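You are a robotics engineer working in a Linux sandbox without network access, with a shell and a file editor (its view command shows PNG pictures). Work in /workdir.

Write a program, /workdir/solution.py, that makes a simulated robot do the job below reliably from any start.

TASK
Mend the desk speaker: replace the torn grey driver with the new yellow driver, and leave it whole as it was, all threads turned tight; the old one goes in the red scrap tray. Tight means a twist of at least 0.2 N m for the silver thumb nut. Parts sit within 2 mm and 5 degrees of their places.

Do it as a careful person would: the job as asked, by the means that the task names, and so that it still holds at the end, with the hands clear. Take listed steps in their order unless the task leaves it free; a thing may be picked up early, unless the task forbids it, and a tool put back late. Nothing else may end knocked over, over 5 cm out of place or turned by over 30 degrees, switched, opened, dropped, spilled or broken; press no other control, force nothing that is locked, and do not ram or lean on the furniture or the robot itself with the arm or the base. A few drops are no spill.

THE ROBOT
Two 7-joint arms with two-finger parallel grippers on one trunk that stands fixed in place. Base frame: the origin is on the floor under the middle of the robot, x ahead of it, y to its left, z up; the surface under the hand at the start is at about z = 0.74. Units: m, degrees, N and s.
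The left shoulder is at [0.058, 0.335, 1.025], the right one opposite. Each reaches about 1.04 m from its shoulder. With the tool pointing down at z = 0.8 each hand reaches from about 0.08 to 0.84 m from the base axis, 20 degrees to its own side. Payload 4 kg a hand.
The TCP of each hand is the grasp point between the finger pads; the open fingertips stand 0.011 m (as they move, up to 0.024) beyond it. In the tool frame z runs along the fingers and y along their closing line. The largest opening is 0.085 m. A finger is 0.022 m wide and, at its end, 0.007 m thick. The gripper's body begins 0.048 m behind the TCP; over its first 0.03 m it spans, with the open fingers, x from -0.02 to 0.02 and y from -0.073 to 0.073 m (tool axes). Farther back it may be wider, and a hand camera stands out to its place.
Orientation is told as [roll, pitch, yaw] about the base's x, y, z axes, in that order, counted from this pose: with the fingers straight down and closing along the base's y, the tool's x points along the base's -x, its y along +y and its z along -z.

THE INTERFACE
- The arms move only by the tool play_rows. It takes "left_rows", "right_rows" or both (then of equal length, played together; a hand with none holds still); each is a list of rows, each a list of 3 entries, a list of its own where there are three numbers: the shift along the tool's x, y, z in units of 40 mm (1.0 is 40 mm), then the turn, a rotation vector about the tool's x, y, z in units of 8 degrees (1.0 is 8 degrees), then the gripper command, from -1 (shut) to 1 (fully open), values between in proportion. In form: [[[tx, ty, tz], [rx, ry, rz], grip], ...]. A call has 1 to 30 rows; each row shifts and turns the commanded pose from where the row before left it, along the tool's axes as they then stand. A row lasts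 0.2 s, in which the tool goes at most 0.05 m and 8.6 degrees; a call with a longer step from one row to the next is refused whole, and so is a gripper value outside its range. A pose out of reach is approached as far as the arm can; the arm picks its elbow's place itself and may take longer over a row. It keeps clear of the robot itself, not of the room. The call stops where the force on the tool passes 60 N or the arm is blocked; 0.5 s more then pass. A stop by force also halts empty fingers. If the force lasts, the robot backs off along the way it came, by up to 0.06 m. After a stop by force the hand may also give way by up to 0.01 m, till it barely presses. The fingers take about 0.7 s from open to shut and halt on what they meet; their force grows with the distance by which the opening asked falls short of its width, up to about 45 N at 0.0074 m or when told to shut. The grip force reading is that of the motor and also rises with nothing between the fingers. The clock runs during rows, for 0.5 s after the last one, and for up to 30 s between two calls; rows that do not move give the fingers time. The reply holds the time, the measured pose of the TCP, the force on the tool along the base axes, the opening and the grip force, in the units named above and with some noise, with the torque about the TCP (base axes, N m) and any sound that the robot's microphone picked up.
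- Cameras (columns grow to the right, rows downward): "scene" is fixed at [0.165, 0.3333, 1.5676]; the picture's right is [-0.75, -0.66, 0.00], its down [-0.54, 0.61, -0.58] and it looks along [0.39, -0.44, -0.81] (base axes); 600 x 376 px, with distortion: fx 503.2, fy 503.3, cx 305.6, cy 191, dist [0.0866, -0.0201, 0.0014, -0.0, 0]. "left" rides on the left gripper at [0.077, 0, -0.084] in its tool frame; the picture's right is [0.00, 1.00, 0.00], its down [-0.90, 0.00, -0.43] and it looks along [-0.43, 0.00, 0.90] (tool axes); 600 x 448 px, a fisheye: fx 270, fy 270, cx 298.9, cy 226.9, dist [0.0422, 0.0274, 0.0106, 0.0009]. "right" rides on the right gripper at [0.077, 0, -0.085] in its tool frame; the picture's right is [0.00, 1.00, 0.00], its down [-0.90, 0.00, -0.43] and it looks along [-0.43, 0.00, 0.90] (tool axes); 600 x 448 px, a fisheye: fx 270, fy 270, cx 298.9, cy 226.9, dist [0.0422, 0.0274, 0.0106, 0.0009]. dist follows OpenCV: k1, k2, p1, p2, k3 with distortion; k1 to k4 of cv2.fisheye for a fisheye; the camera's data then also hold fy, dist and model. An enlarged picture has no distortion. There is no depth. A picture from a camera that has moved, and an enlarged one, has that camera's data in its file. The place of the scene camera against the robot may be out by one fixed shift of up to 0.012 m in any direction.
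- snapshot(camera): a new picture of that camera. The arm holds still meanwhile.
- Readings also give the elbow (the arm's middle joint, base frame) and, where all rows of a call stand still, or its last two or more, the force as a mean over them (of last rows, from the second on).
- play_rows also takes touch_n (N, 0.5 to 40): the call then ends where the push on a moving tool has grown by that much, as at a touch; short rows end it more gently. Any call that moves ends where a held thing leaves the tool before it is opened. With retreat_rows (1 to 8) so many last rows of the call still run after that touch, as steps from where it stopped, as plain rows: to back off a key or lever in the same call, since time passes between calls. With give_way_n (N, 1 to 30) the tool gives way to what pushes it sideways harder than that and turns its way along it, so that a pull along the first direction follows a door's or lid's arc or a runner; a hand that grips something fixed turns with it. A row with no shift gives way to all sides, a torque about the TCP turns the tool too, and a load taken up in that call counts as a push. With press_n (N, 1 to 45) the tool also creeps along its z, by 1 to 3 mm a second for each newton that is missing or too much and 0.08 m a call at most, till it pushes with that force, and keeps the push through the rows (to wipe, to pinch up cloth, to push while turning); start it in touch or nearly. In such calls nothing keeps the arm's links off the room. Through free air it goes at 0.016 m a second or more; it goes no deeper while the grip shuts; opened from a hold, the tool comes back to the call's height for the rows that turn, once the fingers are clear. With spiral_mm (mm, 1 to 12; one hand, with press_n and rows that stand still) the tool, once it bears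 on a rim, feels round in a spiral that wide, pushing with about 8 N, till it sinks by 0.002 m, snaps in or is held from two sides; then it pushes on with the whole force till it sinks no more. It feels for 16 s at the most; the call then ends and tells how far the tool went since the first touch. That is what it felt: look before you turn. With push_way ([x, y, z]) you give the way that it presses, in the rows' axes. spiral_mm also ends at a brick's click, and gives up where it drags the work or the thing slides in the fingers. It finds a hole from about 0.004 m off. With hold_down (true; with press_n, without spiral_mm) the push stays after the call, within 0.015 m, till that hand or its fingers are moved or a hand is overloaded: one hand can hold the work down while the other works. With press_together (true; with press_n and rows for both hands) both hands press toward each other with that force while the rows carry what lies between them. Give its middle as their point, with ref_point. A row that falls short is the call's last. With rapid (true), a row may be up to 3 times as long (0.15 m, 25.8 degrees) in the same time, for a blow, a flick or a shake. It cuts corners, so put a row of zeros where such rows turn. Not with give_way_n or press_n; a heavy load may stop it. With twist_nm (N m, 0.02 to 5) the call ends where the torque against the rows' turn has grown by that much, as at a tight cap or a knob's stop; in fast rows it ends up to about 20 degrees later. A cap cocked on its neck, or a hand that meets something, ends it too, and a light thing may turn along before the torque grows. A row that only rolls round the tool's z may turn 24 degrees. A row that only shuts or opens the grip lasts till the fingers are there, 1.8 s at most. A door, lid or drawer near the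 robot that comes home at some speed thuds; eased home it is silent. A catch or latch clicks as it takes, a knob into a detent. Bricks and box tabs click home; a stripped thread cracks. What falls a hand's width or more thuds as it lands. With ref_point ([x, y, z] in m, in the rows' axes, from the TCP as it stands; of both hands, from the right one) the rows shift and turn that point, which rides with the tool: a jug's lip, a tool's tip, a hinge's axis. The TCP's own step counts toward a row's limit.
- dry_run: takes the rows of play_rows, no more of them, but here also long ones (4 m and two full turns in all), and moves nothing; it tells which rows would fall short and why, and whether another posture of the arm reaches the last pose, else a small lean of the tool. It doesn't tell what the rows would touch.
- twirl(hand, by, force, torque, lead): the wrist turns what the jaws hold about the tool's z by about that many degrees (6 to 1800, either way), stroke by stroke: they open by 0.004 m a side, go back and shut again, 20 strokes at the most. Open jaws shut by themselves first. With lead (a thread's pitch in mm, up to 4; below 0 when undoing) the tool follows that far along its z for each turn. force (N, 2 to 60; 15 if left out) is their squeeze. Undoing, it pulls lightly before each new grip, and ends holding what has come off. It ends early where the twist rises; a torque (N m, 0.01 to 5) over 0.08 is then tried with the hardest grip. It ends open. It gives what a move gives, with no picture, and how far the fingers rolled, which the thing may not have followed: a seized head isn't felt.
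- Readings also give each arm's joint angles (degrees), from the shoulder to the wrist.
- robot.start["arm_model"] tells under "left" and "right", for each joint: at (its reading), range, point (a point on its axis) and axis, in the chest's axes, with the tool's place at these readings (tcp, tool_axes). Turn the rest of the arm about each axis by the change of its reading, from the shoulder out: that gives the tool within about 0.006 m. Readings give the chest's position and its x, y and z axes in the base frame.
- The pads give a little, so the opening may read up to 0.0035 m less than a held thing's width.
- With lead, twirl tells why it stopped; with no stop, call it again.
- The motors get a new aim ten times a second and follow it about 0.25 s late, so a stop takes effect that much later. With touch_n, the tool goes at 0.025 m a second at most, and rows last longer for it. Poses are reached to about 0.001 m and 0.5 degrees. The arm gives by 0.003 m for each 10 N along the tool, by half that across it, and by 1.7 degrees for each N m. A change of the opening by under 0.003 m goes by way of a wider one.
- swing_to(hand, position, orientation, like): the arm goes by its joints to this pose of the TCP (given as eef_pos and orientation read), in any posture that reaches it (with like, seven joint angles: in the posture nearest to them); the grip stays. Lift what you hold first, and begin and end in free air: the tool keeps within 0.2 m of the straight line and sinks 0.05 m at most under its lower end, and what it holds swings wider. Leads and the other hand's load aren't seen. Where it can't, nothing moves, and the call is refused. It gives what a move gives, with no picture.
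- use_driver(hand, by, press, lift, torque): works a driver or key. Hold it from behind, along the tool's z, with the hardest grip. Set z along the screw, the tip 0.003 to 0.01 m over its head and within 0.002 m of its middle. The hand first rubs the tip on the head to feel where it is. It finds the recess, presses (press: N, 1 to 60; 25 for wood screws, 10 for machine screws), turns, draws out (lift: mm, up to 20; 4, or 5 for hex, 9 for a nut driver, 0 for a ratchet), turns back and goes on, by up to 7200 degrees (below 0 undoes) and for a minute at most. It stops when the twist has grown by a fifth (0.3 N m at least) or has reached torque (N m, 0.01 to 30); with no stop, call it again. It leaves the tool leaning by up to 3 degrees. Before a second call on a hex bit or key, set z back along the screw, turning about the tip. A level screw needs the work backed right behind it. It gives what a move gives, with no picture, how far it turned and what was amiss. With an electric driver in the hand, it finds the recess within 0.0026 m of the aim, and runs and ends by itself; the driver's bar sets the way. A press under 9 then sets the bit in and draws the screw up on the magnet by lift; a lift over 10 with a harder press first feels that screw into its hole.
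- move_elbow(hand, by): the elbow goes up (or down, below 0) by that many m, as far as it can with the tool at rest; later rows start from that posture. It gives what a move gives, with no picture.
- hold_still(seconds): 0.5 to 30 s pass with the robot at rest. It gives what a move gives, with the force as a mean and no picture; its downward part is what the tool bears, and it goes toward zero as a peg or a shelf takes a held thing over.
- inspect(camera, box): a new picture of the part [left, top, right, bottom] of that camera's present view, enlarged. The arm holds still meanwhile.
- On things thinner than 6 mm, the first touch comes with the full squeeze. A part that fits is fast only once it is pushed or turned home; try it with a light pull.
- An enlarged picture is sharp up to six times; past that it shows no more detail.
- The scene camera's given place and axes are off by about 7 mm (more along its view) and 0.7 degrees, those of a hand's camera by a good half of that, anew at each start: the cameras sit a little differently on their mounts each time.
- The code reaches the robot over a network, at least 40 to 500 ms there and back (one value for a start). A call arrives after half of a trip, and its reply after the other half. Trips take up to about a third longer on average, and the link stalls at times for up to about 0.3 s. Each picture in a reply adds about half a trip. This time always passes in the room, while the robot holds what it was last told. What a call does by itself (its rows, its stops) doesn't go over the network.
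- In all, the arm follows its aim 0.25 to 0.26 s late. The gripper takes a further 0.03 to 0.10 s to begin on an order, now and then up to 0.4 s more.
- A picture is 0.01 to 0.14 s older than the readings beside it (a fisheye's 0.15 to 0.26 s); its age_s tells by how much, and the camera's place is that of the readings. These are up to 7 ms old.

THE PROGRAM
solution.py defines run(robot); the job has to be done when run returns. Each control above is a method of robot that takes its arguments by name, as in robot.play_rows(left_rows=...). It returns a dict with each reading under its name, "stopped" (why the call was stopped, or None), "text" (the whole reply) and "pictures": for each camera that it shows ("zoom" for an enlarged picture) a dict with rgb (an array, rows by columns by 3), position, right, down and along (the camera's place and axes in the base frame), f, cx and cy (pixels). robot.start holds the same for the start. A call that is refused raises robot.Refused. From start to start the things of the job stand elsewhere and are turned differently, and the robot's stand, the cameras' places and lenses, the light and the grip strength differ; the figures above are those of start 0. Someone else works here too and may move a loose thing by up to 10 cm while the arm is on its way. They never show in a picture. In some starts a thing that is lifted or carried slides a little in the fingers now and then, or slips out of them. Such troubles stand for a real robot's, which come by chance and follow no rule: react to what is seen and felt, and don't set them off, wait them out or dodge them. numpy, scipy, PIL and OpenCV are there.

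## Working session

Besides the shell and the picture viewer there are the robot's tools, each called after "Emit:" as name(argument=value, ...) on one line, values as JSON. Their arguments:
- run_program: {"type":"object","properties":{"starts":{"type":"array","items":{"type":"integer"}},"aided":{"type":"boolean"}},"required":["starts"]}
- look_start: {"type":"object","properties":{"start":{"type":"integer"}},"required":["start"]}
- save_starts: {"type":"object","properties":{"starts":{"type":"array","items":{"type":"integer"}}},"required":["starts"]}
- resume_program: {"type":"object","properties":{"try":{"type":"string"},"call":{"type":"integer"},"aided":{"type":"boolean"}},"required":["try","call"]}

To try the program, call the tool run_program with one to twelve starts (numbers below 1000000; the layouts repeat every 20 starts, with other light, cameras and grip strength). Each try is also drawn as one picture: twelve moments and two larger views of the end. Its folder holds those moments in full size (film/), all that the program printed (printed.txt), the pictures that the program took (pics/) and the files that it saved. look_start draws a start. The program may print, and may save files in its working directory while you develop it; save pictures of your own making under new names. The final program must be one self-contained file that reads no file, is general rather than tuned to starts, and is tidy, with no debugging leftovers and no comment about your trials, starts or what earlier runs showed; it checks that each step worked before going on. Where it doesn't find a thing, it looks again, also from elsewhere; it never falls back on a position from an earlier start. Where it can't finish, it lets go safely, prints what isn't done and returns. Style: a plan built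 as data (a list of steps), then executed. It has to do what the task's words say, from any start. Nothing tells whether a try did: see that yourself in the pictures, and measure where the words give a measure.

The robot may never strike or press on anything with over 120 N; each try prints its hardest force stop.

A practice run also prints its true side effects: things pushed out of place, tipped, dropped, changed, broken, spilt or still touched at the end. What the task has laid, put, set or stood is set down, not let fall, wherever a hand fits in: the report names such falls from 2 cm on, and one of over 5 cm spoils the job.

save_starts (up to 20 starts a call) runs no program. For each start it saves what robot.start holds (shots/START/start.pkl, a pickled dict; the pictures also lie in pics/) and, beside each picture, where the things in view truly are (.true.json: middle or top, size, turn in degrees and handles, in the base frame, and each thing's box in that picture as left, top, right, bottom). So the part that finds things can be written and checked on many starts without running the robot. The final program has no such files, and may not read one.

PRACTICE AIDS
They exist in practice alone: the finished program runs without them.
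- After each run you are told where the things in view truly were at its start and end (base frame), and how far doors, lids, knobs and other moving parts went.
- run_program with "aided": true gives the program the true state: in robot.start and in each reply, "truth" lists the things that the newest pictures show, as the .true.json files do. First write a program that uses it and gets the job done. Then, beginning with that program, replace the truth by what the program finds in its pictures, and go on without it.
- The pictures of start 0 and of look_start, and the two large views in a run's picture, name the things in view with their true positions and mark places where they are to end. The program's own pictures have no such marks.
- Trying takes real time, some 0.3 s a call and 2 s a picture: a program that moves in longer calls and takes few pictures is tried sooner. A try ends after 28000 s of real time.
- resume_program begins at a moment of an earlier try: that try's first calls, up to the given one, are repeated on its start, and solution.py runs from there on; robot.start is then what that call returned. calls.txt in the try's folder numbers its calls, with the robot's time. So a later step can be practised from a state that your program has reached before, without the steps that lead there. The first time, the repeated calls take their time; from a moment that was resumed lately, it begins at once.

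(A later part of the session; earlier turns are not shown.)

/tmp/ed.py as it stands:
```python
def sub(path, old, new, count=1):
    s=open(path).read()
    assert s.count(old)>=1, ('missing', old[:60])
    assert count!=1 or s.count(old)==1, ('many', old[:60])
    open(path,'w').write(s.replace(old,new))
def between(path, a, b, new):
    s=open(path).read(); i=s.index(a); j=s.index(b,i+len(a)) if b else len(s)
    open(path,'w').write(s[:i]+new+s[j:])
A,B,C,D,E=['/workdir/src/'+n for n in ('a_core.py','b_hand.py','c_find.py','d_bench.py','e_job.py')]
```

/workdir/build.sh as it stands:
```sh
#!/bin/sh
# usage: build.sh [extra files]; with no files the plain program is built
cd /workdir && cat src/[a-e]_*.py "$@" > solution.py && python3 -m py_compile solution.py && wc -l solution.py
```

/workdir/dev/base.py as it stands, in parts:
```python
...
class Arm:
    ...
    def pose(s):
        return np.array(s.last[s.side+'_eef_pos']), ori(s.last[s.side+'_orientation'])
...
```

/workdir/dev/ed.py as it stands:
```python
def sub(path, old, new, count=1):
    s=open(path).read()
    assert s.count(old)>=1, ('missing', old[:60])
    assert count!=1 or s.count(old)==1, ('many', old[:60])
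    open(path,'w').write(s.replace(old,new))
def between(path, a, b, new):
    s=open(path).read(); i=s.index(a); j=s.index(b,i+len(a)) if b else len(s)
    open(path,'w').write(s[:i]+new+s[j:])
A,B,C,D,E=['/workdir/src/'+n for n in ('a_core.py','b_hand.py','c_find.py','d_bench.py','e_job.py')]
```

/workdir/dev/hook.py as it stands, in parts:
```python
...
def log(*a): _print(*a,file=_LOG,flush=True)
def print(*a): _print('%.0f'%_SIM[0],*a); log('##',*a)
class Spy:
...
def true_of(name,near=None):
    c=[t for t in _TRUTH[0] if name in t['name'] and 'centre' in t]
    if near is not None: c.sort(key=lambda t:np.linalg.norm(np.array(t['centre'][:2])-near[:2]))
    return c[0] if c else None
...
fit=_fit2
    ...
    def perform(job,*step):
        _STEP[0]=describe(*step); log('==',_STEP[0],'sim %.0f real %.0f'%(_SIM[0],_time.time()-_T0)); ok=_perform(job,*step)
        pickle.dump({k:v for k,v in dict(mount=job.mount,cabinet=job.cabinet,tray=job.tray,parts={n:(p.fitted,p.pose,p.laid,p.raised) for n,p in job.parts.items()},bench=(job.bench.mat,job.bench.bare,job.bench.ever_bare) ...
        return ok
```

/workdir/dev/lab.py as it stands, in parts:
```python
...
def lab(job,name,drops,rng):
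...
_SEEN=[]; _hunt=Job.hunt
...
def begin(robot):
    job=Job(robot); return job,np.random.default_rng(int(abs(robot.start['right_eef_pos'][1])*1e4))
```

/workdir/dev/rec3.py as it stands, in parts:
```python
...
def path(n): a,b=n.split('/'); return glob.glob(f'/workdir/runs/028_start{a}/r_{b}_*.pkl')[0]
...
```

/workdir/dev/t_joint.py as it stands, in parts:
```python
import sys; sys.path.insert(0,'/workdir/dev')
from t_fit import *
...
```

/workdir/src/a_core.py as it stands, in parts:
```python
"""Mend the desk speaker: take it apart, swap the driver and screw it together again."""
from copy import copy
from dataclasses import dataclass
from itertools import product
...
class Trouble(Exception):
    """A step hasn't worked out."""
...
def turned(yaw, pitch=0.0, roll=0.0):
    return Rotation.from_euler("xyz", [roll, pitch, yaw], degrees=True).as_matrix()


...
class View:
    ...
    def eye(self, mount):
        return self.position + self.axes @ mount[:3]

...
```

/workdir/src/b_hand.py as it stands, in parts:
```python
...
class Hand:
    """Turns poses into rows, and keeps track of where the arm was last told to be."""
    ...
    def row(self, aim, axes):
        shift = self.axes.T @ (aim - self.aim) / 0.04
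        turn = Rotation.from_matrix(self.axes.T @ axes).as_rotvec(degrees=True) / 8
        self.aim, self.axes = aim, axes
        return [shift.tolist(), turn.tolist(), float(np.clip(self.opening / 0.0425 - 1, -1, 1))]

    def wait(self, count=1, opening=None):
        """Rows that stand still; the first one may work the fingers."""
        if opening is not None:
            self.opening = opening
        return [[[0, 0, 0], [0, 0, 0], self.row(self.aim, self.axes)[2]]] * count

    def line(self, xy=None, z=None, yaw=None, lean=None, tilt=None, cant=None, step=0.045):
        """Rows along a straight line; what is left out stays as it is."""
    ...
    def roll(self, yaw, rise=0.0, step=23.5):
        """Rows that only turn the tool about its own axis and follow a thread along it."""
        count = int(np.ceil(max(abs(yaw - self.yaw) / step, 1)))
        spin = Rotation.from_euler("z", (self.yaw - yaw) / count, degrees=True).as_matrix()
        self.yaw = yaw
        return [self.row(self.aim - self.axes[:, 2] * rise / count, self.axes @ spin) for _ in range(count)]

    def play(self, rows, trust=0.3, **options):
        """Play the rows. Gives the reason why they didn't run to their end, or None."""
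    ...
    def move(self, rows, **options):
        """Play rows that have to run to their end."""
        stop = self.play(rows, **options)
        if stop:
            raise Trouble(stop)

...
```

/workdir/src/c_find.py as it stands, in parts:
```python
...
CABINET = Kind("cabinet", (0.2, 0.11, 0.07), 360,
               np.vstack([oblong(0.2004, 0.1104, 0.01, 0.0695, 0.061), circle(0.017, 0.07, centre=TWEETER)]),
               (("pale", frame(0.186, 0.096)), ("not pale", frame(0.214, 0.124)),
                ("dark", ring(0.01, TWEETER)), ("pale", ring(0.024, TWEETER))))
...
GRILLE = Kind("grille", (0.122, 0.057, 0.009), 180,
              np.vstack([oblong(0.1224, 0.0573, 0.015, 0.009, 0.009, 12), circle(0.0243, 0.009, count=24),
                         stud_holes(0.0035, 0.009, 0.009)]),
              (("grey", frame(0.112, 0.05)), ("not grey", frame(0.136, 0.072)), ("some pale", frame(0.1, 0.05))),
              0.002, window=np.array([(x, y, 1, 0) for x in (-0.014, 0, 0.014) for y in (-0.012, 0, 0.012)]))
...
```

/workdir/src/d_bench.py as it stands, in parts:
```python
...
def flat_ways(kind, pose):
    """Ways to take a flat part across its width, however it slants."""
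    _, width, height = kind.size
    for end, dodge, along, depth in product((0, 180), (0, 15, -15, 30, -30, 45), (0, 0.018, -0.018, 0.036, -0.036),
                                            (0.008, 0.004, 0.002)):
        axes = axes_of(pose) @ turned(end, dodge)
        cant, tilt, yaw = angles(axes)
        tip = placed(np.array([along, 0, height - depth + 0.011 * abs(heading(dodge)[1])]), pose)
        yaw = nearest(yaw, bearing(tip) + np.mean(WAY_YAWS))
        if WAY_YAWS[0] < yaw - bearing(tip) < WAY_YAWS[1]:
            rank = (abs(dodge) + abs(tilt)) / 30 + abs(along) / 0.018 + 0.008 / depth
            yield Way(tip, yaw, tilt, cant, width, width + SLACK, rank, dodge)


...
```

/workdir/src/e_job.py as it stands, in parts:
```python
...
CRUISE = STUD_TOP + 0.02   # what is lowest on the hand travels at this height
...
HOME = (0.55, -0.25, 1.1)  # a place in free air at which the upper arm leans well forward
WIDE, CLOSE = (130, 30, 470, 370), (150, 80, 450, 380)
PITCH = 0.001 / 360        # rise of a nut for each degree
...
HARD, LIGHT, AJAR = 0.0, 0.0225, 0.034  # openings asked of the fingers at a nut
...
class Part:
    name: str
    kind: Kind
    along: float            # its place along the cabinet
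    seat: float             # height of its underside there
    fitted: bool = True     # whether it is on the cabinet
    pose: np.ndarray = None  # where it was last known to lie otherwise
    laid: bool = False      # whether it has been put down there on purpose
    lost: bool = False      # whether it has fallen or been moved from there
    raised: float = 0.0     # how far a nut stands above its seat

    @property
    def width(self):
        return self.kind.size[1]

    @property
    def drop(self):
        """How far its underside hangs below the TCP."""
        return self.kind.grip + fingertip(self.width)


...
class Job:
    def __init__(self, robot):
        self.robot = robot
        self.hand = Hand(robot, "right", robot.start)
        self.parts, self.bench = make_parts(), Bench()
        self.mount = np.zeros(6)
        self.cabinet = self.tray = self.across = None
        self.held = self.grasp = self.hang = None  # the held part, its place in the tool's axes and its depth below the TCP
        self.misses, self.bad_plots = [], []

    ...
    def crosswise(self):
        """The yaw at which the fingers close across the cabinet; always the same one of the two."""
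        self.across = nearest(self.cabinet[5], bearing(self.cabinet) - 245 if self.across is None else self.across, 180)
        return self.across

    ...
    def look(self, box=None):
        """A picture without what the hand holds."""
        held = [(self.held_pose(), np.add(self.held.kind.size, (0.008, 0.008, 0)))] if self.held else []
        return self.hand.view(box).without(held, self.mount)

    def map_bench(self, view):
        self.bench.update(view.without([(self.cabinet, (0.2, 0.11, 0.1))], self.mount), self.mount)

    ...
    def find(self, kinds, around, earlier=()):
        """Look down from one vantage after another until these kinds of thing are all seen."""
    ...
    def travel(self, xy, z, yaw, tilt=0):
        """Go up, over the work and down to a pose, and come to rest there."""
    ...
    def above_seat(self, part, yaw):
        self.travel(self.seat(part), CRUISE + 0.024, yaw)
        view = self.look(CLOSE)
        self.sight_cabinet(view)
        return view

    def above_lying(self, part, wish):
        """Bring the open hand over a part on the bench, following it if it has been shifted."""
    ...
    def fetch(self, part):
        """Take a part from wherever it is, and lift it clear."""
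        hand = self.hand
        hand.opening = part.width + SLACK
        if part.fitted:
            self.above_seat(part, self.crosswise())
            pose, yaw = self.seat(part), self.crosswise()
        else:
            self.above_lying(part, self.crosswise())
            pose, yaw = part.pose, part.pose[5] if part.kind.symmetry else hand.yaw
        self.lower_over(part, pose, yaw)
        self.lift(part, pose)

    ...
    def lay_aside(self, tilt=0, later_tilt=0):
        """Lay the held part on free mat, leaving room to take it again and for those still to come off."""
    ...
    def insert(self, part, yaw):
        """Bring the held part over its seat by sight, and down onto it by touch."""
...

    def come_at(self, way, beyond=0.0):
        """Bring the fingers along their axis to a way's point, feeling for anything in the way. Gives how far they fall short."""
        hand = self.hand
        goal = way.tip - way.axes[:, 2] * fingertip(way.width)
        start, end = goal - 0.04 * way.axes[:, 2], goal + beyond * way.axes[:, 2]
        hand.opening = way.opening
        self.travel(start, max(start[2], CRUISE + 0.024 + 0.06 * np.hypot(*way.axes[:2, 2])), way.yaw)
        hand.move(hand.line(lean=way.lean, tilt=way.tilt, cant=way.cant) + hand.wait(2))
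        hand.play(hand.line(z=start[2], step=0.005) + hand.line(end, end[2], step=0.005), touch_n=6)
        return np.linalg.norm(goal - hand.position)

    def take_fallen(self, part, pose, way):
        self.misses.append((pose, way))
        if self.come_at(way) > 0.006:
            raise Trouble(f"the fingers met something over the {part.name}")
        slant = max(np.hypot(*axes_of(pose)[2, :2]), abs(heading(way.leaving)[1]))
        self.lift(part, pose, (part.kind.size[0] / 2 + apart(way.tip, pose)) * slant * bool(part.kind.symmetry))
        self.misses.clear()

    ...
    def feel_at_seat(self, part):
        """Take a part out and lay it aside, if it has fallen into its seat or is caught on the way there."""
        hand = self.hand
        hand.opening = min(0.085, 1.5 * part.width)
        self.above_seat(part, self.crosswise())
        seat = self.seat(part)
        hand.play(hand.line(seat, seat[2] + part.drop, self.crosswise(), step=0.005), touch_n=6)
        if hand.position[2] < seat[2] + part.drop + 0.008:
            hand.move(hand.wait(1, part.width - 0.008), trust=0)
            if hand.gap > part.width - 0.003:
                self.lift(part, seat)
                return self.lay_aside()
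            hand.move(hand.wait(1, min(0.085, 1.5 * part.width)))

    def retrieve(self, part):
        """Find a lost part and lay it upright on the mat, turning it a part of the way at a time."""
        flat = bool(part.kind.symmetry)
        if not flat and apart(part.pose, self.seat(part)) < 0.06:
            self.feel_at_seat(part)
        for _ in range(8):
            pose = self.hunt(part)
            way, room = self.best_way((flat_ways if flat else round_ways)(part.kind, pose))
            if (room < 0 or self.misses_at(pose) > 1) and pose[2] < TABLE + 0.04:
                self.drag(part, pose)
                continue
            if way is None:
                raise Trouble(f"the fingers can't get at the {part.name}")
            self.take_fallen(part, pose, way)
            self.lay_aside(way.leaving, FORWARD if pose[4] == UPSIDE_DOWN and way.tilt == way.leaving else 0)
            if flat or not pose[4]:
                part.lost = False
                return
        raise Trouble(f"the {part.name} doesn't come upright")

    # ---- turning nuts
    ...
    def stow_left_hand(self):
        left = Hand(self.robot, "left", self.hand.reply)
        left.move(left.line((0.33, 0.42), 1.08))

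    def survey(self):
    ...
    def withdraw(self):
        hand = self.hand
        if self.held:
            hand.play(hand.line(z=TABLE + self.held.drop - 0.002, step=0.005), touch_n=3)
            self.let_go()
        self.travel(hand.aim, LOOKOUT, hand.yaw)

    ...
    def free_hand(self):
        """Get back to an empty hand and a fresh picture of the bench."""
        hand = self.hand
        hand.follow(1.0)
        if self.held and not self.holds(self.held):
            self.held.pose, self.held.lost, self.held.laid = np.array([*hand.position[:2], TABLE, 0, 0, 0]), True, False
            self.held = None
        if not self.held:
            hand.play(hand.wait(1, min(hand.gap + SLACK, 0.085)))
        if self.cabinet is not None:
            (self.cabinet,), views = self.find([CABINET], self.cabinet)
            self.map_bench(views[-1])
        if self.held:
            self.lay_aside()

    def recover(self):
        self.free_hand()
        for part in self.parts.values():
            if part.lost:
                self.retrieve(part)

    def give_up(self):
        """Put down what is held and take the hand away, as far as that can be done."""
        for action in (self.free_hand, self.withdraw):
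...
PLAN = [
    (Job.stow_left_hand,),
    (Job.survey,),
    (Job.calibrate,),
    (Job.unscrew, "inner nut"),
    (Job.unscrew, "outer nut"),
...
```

```bash
cd /workdir; cat > /tmp/e4.py <<'EOF'
import sys; sys.path.insert(0,'/workdir/dev')
from ed import *
sub(D,'''    for end, dodge, along, depth in product((0, 180), (0, 15, -15, 30, -30, 45), (0, 0.018, -0.018, 0.036, -0.036),
                                            (0.008, 0.004, 0.002)):''','''    for end, dodge, along, depth in product((0, 180), (0, 15, -15, 30, -30, 45), (0, 0.018, -0.018, 0.036, -0.036),
                                            {0.007, min(0.007, height)}):''')
sub(D,"+ 0.008 / depth","+ 0.01 / depth")
sub(E,"        if self.come_at(way) > 0.006:","        if self.come_at(way, 0.002 if part.kind.symmetry else 0.0005) > 0.006:")
sub(E,"def come_at(self, way, beyond=0.0):","def come_at(self, way, beyond):")
sub(A,"from copy import copy\n","from contextlib import suppress\nfrom copy import copy\n")
sub(E,'''            (self.cabinet,), views = self.find([CABINET], self.cabinet)
            self.map_bench(views[-1])
''','''            with suppress(Trouble):  # a fallen part may hide its marks
                (self.cabinet,), views = self.find([CABINET], self.cabinet)
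                self.map_bench(views[-1])
''')
sub(E,'''        self.above_seat(part, self.crosswise())
        seat = self.seat(part)
        hand.play(hand.line(seat, seat[2] + part.drop, self.crosswise(), step=0.005), touch_n=6)
''','''        seat = self.seat(part)
        self.travel(seat, CRUISE + 0.024, self.crosswise())
        hand.play(hand.line(seat, seat[2] + part.drop, step=0.005), touch_n=6)
''')
sub(E,'''    raised: float = 0.0 ''','''    tumbled: bool = False   # whether it may have turned over since it was last looked at
    raised: float = 0.0 ''')
sub(E,'''                part.lost = False
                return
        raise Trouble(f"the {part.name} doesn't come upright")
''','''                part.lost, part.tumbled = False, part.kind is GRILLE
                return
        raise Trouble(f"the {part.name} doesn't come upright")

    def face_down(self, grille):
        """Whether the grille lies face down, as a slanting look along it tells."""
        self.hand.opening = 0.085
        self.above_lying(grille, self.hand.yaw)
        view = self.look(CLOSE)
        return bars_sunk(view, self.mount, fit([view], GRILLE.outline, grille.pose, (0.003, 0.003, 0, 0, 0, 2), self.mount)[0])

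    def turn_over(self, part):
        """Hand one end of a flat part to the left hand, which gives it half a turn, and take it back."""
        hand, left = self.hand, self.left
        self.fetch(part)
        self.travel(HANDOVER, HANDOVER[2], -270)
        end = hand.position + hand.tool @ self.grasp + (0, part.kind.size[0] / 2, part.kind.size[2] / 2)
        try:
            left.opening = 0.035
            left.move(left.line(end + (0, 0.07, 0), end[2], cant=-90) + left.wait(2), trust=1.0)
            left.move(left.line(end, end[2], step=0.005), touch_n=6)
            left.move(left.wait(1, HARD), trust=0)
            if left.gap < part.kind.size[2] / 2:
                raise Trouble(f"the left hand hasn't closed on the {part.name}")
            hand.move(hand.wait(1, 0.085) + hand.line(z=HANDOVER[2] + 0.07, step=0.02), trust=0)
            left.move(left.roll(left.yaw + 180, step=12) + left.wait(2), trust=0)
            hand.move(hand.line(z=HANDOVER[2], step=0.005), touch_n=6, trust=0)
            hand.move(hand.wait(1, HARD), trust=0)
        finally:
            left.play(left.wait(1, 0.035) + [left.row(left.aim + (0, 0.025, 0), left.axes) for _ in range(4)])
            left.play(left.roll(0))
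            self.stow_left_hand()
        self.lay_aside()

    def face_up(self, grille):
        for _ in range(3):
            if not self.face_down(grille):
                grille.tumbled = False
                return
            self.turn_over(grille)
        raise Trouble("the grille doesn't come face up")
''')
sub(E,'''        left = Hand(self.robot, "left", self.hand.reply)
        left.move(left.line((0.33, 0.42), 1.08))
''','''        self.left.move(self.left.line((0.33, 0.42), 1.08, cant=0))
''')
sub(E,'''        self.hand = Hand(robot, "right", robot.start)
''','''        self.hand, self.left = Hand(robot, "right", robot.start), Hand(robot, "left", robot.start)
''')
sub(E,'''                self.retrieve(part)
''','''                self.retrieve(part)
            if part.tumbled:
                self.face_up(part)
''')
sub(E,'''WIDE, CLOSE =''','''HANDOVER = (0.42, -0.02, 0.99)
WIDE, CLOSE =''')
EOF
python3 /tmp/e4.py
cat >> dev/lab.py <<'EOF'
_sunk=bars_sunk
def bars_sunk(view,mount,pose):
    s=_sunk(view,mount,pose); t=true_of('grille'); d=(view.eye(mount)-pose[:3])@turned(pose[5]); _SEEN.append('sunk %d/%s a%.2f'%(s,t and t['tilt'],abs(d[0]/d[2]))); return s
EOF
cat > dev/exp039.py <<'EOF'
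ATTEMPTS=2
def run(robot):
    job,rng=begin(robot)
    for step in PLAN[:8]:
        if not perform(job,*step): return
    g=job.parts['grille']
    job.face_down(g)
    perform(job,Job.turn_over,'grille'); print(' '.join(_SEEN))
    perform(job,Job.face_up,'grille'); print(' '.join(_SEEN))
    job.withdraw()
EOF
./build.sh dev/hook.py dev/lab.py dev/exp039.py
```

```text
1808 solution.py
```

Emit:
run_program(starts=[2], aided=true)

```text
start 2: the program ran to its end; ended at 477 s after 176 calls; force stops 0; side effects: none; picture: runs/039_start2/film.png
truly, at the start (base frame, m): wooden speaker cabinet middle [0.449, -0.02, 0.796], turned -101.0 degrees; new yellow driver middle [0.476, -0.258, 0.758], turned -97.0 degrees; black clamp plate middle [0.453, 0.003, 0.82], turned -101.0 degrees; silver grille middle [0.453, 0.003, 0.826], turned -101.0 degrees; red rubber washer middle [0.462, 0.05, 0.835], turned -101.0 degrees; red rubber washer middle [0.445, -0.043, 0.835], turned -101.0 degrees; silver thumb nut middle [0.462, 0.05, 0.847], turned -101.0 degrees; silver thumb nut middle [0.445, -0.043, 0.847], turned -101.0 degrees; torn grey driver middle [0.453, 0.003, 0.8], turned -101.0 degrees; scrap top [0.56, 0.205, 0.744], turned -90.0 degrees; red scrap tray middle [0.56, 0.205, 0.755], turned -90.0 degrees; desk speaker leaflet middle [0.727, -0.121, 0.873], turned -94.0 degrees; press plate middle [0.545, 0.415, 0.757], turned -90.0 degrees; red silicone pad middle [0.375, 0.405, 0.744], turned 0.0 degrees
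truly, at the end (base frame, m): wooden speaker cabinet middle [0.449, -0.021, 0.796], turned -101.0 degrees; new yellow driver middle [0.476, -0.258, 0.758], turned -97.0 degrees; black clamp plate middle [0.454, 0.003, 0.82], turned -101.0 degrees; silver grille middle [0.55, -0.149, 0.745], turned -70.0 degrees; red rubber washer middle [0.451, 0.16, 0.744], turned 43.0 degrees; red rubber washer middle [0.47, -0.159, 0.744], turned -85.0 degrees; silver thumb nut middle [0.56, 0.09, 0.747], turned -13.0 degrees; silver thumb nut middle [0.319, 0.061, 0.747], turned -14.0 degrees; torn grey driver middle [0.454, 0.003, 0.8], turned -101.0 degrees; scrap top [0.56, 0.205, 0.744], turned -90.0 degrees; desk speaker leaflet middle [0.727, -0.121, 0.873], turned -94.0 degrees; red silicone pad middle [0.375, 0.405, 0.744], turned 0.0 degrees; black thumb nut middle [0.332, 0.539, 0.747], turned -90.0 degrees; yellow buffer middle [0.392, 0.55, 0.746], turned -90.0 degrees; black thumb nut middle [0.332, 0.601, 0.747], turned -90.0 degrees; yellow buffer middle [0.392, 0.605, 0.746], turned -90.0 degrees
414 sunk 0/0 a0.56
473 sunk 0/0 a0.56 sunk 1/180 a0.57 sunk 0/0 a0.57
```

```bash
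cd /workdir; cat > dev/show.sh <<'EOF'
#!/bin/sh
awk -v a=$2 -v b=$3 '{ if ($1 ~ /^[0-9]+$/) n=$1; if (n>=a && n<=b) print }' /workdir/runs/$1/log.txt | grep -v "view \|search\|fit .* scrap" | cut -c1-${4:-200}
EOF
chmod +x dev/show.sh; dev/show.sh 039_start2 130 148 170; ls runs/039_start2/film
```

```text
132 travel      368.1 [ 0.5501 -0.1499  0.7977] y-250 e [-0.4  0.7  1.1] [ 0.  0. -0.] F [0.1, 0.2, 0.5] T -0.01 g 0.0697 0.1 j7 -63.8 el -0.1254  
      fit 133_above_lying grille [  0.5503  -0.1507   0.74     0.       0.     109.7584] moved [-0.2 -0.1  0. ] share 0.87 err [ 0.3 -0.7] z 0.74 yaw -70.0 tilt 0
134 lower_over  370.0 [ 0.5505 -0.1505  0.775 ] y-250 e [0.2 0.2 0.4] [ 0.   0.  -0.1] F [1.3, 0.1, -0.5] T -0.03 g 0.0697 0.0 j7 -62.7 el -0.1239  
135 lower_over  371.5 [ 0.55   -0.1504  0.7614] y-250 e [-0.3  0.3 -0.2] [ 0.   0.  -0.1] F [0.0, -0.1, 0.3] T 0.01 g 0.0697 0.1 j7 -62.1 el -0.1241  
136 lift        373.6 [ 0.5501 -0.1504  0.7614] y-250 e [-0.1  0.2 -0.1] [ 0.  0. -0.] F [0.8, 1.4, 0.7] T -0.05 g 0.057 49.5 j7 -62.1 el -0.1241  
137 travel      376.9 [ 0.4207 -0.0209  0.9892] y-270 e [ 0.7 -0.9 -0.8] [-0.1  0.1 -0. ] F [-0.8, -0.1, -1.3] T 0.01 g 0.057 49.5 j7 -109.3 el -0.1286  
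138 turn_over   380.6 [0.4194 0.1085 0.9731] y0 e [-1.3 -1.2  0.8] [ 0.1 -0.2  0.2] F [0.3, 0.2, 0.5] T -0.04 g 0.0353 0.0 j7 158.3 el 0.6805  
139 turn_over   384.2 [0.4219 0.0388 0.9711] y0 e [ 1.2 -0.9 -1.2] [-0.1  0.2 -0.1] F [0.9, -0.5, -0.2] T -0.04 g 0.0353 0.1 j7 155.6 el 0.6399  
140 turn_over   385.7 [0.4221 0.0397 0.9711] y0 e [ 1.1  0.3 -0.8] [-0.3  0.1 -0.1] F [-0.3, 0.0, 2.4] T -0.03 g 0.0089 50.4 j7 155.7 el 0.6413  
141 turn_over   388.0 [ 0.42   -0.0207  1.0593] y-270 e [-0.2 -0.4 -0.7] [-0.2 -0.  -0. ] F [0.6, -0.3, -0.6] T 0.0 g 0.0849 0.0 j7 -112.3 el -0.1411  
142 turn_over   392.3 [0.4224 0.0387 0.9714] y180 e [ 1.4 -0.7 -0.5] [ 0.   0.2 -0.1] F [1.6, -0.7, 0.4] T 0.0 g 0.0089 49.8 j7 55.0 el 0.6359  
143 turn_over   396.2 [ 0.4201 -0.0207  0.9883] y-270 e [-0.1 -0.4 -1.7] [-0.2  0.1 -0. ] F [0.8, -0.5, -1.0] T -0.03 g 0.0849 0.0 j7 -109.4 el -0.1245  
144 turn_over   398.2 [ 0.4212 -0.0202  0.9895] y-270 e [ 1.   0.1 -0.5] [-0.1 -0.1 -0.9] F [3.0, 0.1, 0.3] T -0.37 g 0.0576 48.9 j7 -110.3 el -0.1241  
145 turn_over   400.6 [0.422  0.1387 0.9714] y180 e [ 1.  -0.7 -0.5] [ 0.   0.1 -0.2] F [0.7, -0.3, 0.2] T 0.02 g 0.0352 0.1 j7 47.8 el 0.6776  
146 turn_over   403.5 [0.423  0.1402 0.9711] y0 e [ 1.7  1.  -0.7] [-0.1 -0.2  0.1] F [0.4, 0.0, 0.2] T 0.0 g 0.0352 0.0 j7 157.5 el 0.6883  
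147 stow_left_  406.8 [0.3314 0.4206 1.08  ] y0 e [1.4 0.6 0. ] [-0.4 -0.2 -0. ] F [0.6, 0.1, -0.5] T -0.02 g 0.0352 0.1 j7 145.7 el 0.6035  
148 travel      410.6 [ 0.5502 -0.1504  0.7742] y-250 e [ 0.2 -0.4  0.6] [ 0.2  0.1 -0. ] F [0.3, 0.1, 0.9] T 0.0 g 0.0569 48.3 j7 -62.2 el -0.1272  
00_0s.png
01_26s.png
02_44s.png
03_82s.png
04_109s.png
05_143s.png
06_171s.png
07_222s.png
08_265s.png
09_335s.png
10_398s.png
11_477s.png
```

View /workdir/runs/039_start2/film.png

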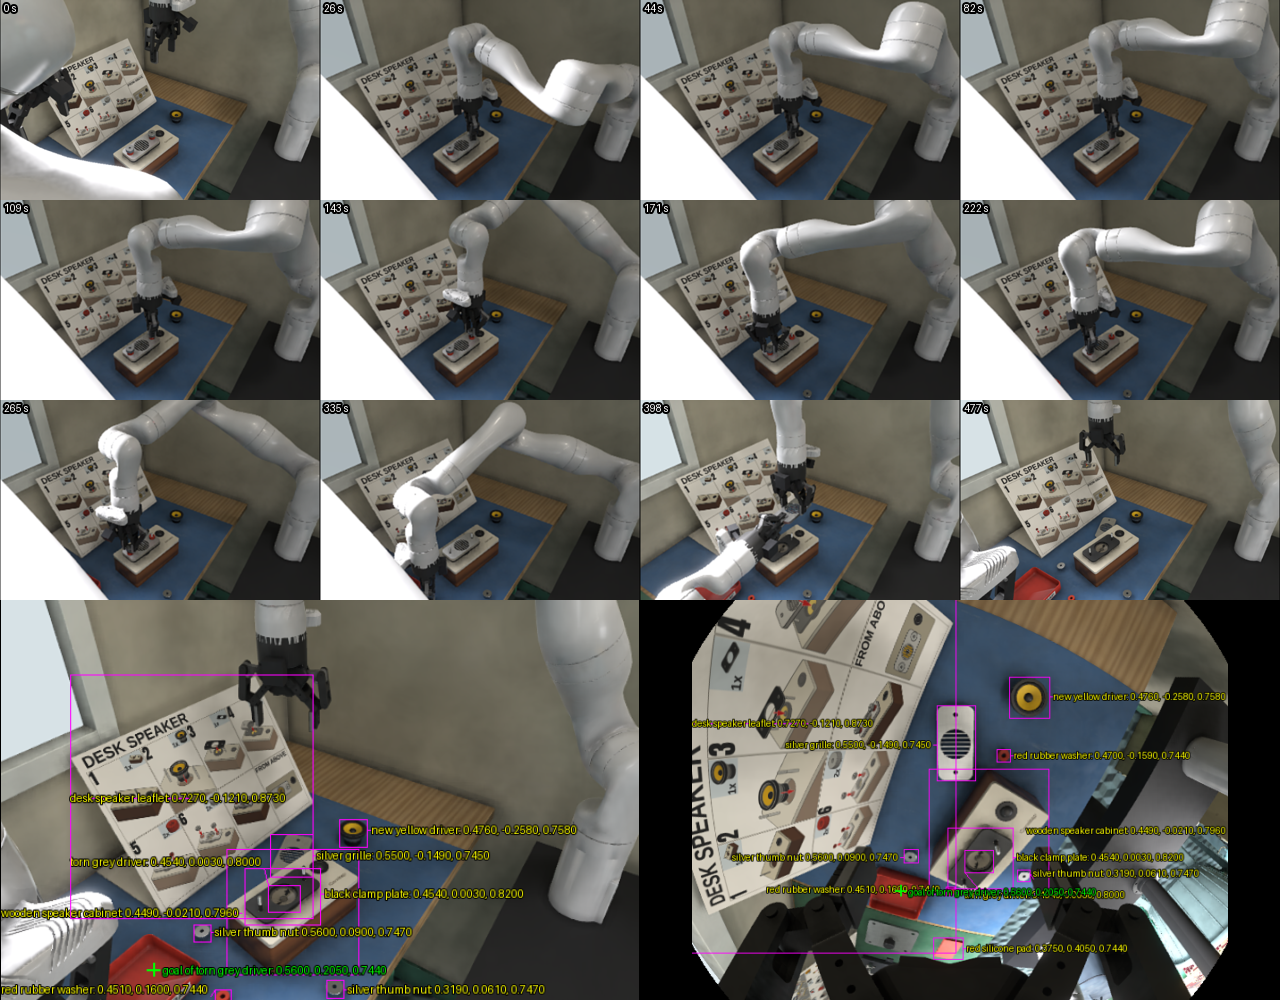

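```bash
cd /workdir; cat > dev/exp040.py <<'EOF'
ATTEMPTS=5
def run(robot):
    job,rng=begin(robot)
    for step in PLAN[:7]:
        if not perform(job,*step): return
    try:
        lab(job,'grille',[fling,by_wall,fling,fling,by_wall],rng)
        lab(job,'clamp plate',[fling,by_wall,fling,fling,by_wall],rng)
    except SystemExit: pass
    job.withdraw()
EOF
./build.sh dev/hook.py dev/lab.py dev/exp040.py
```

```text
1808 solution.py
```

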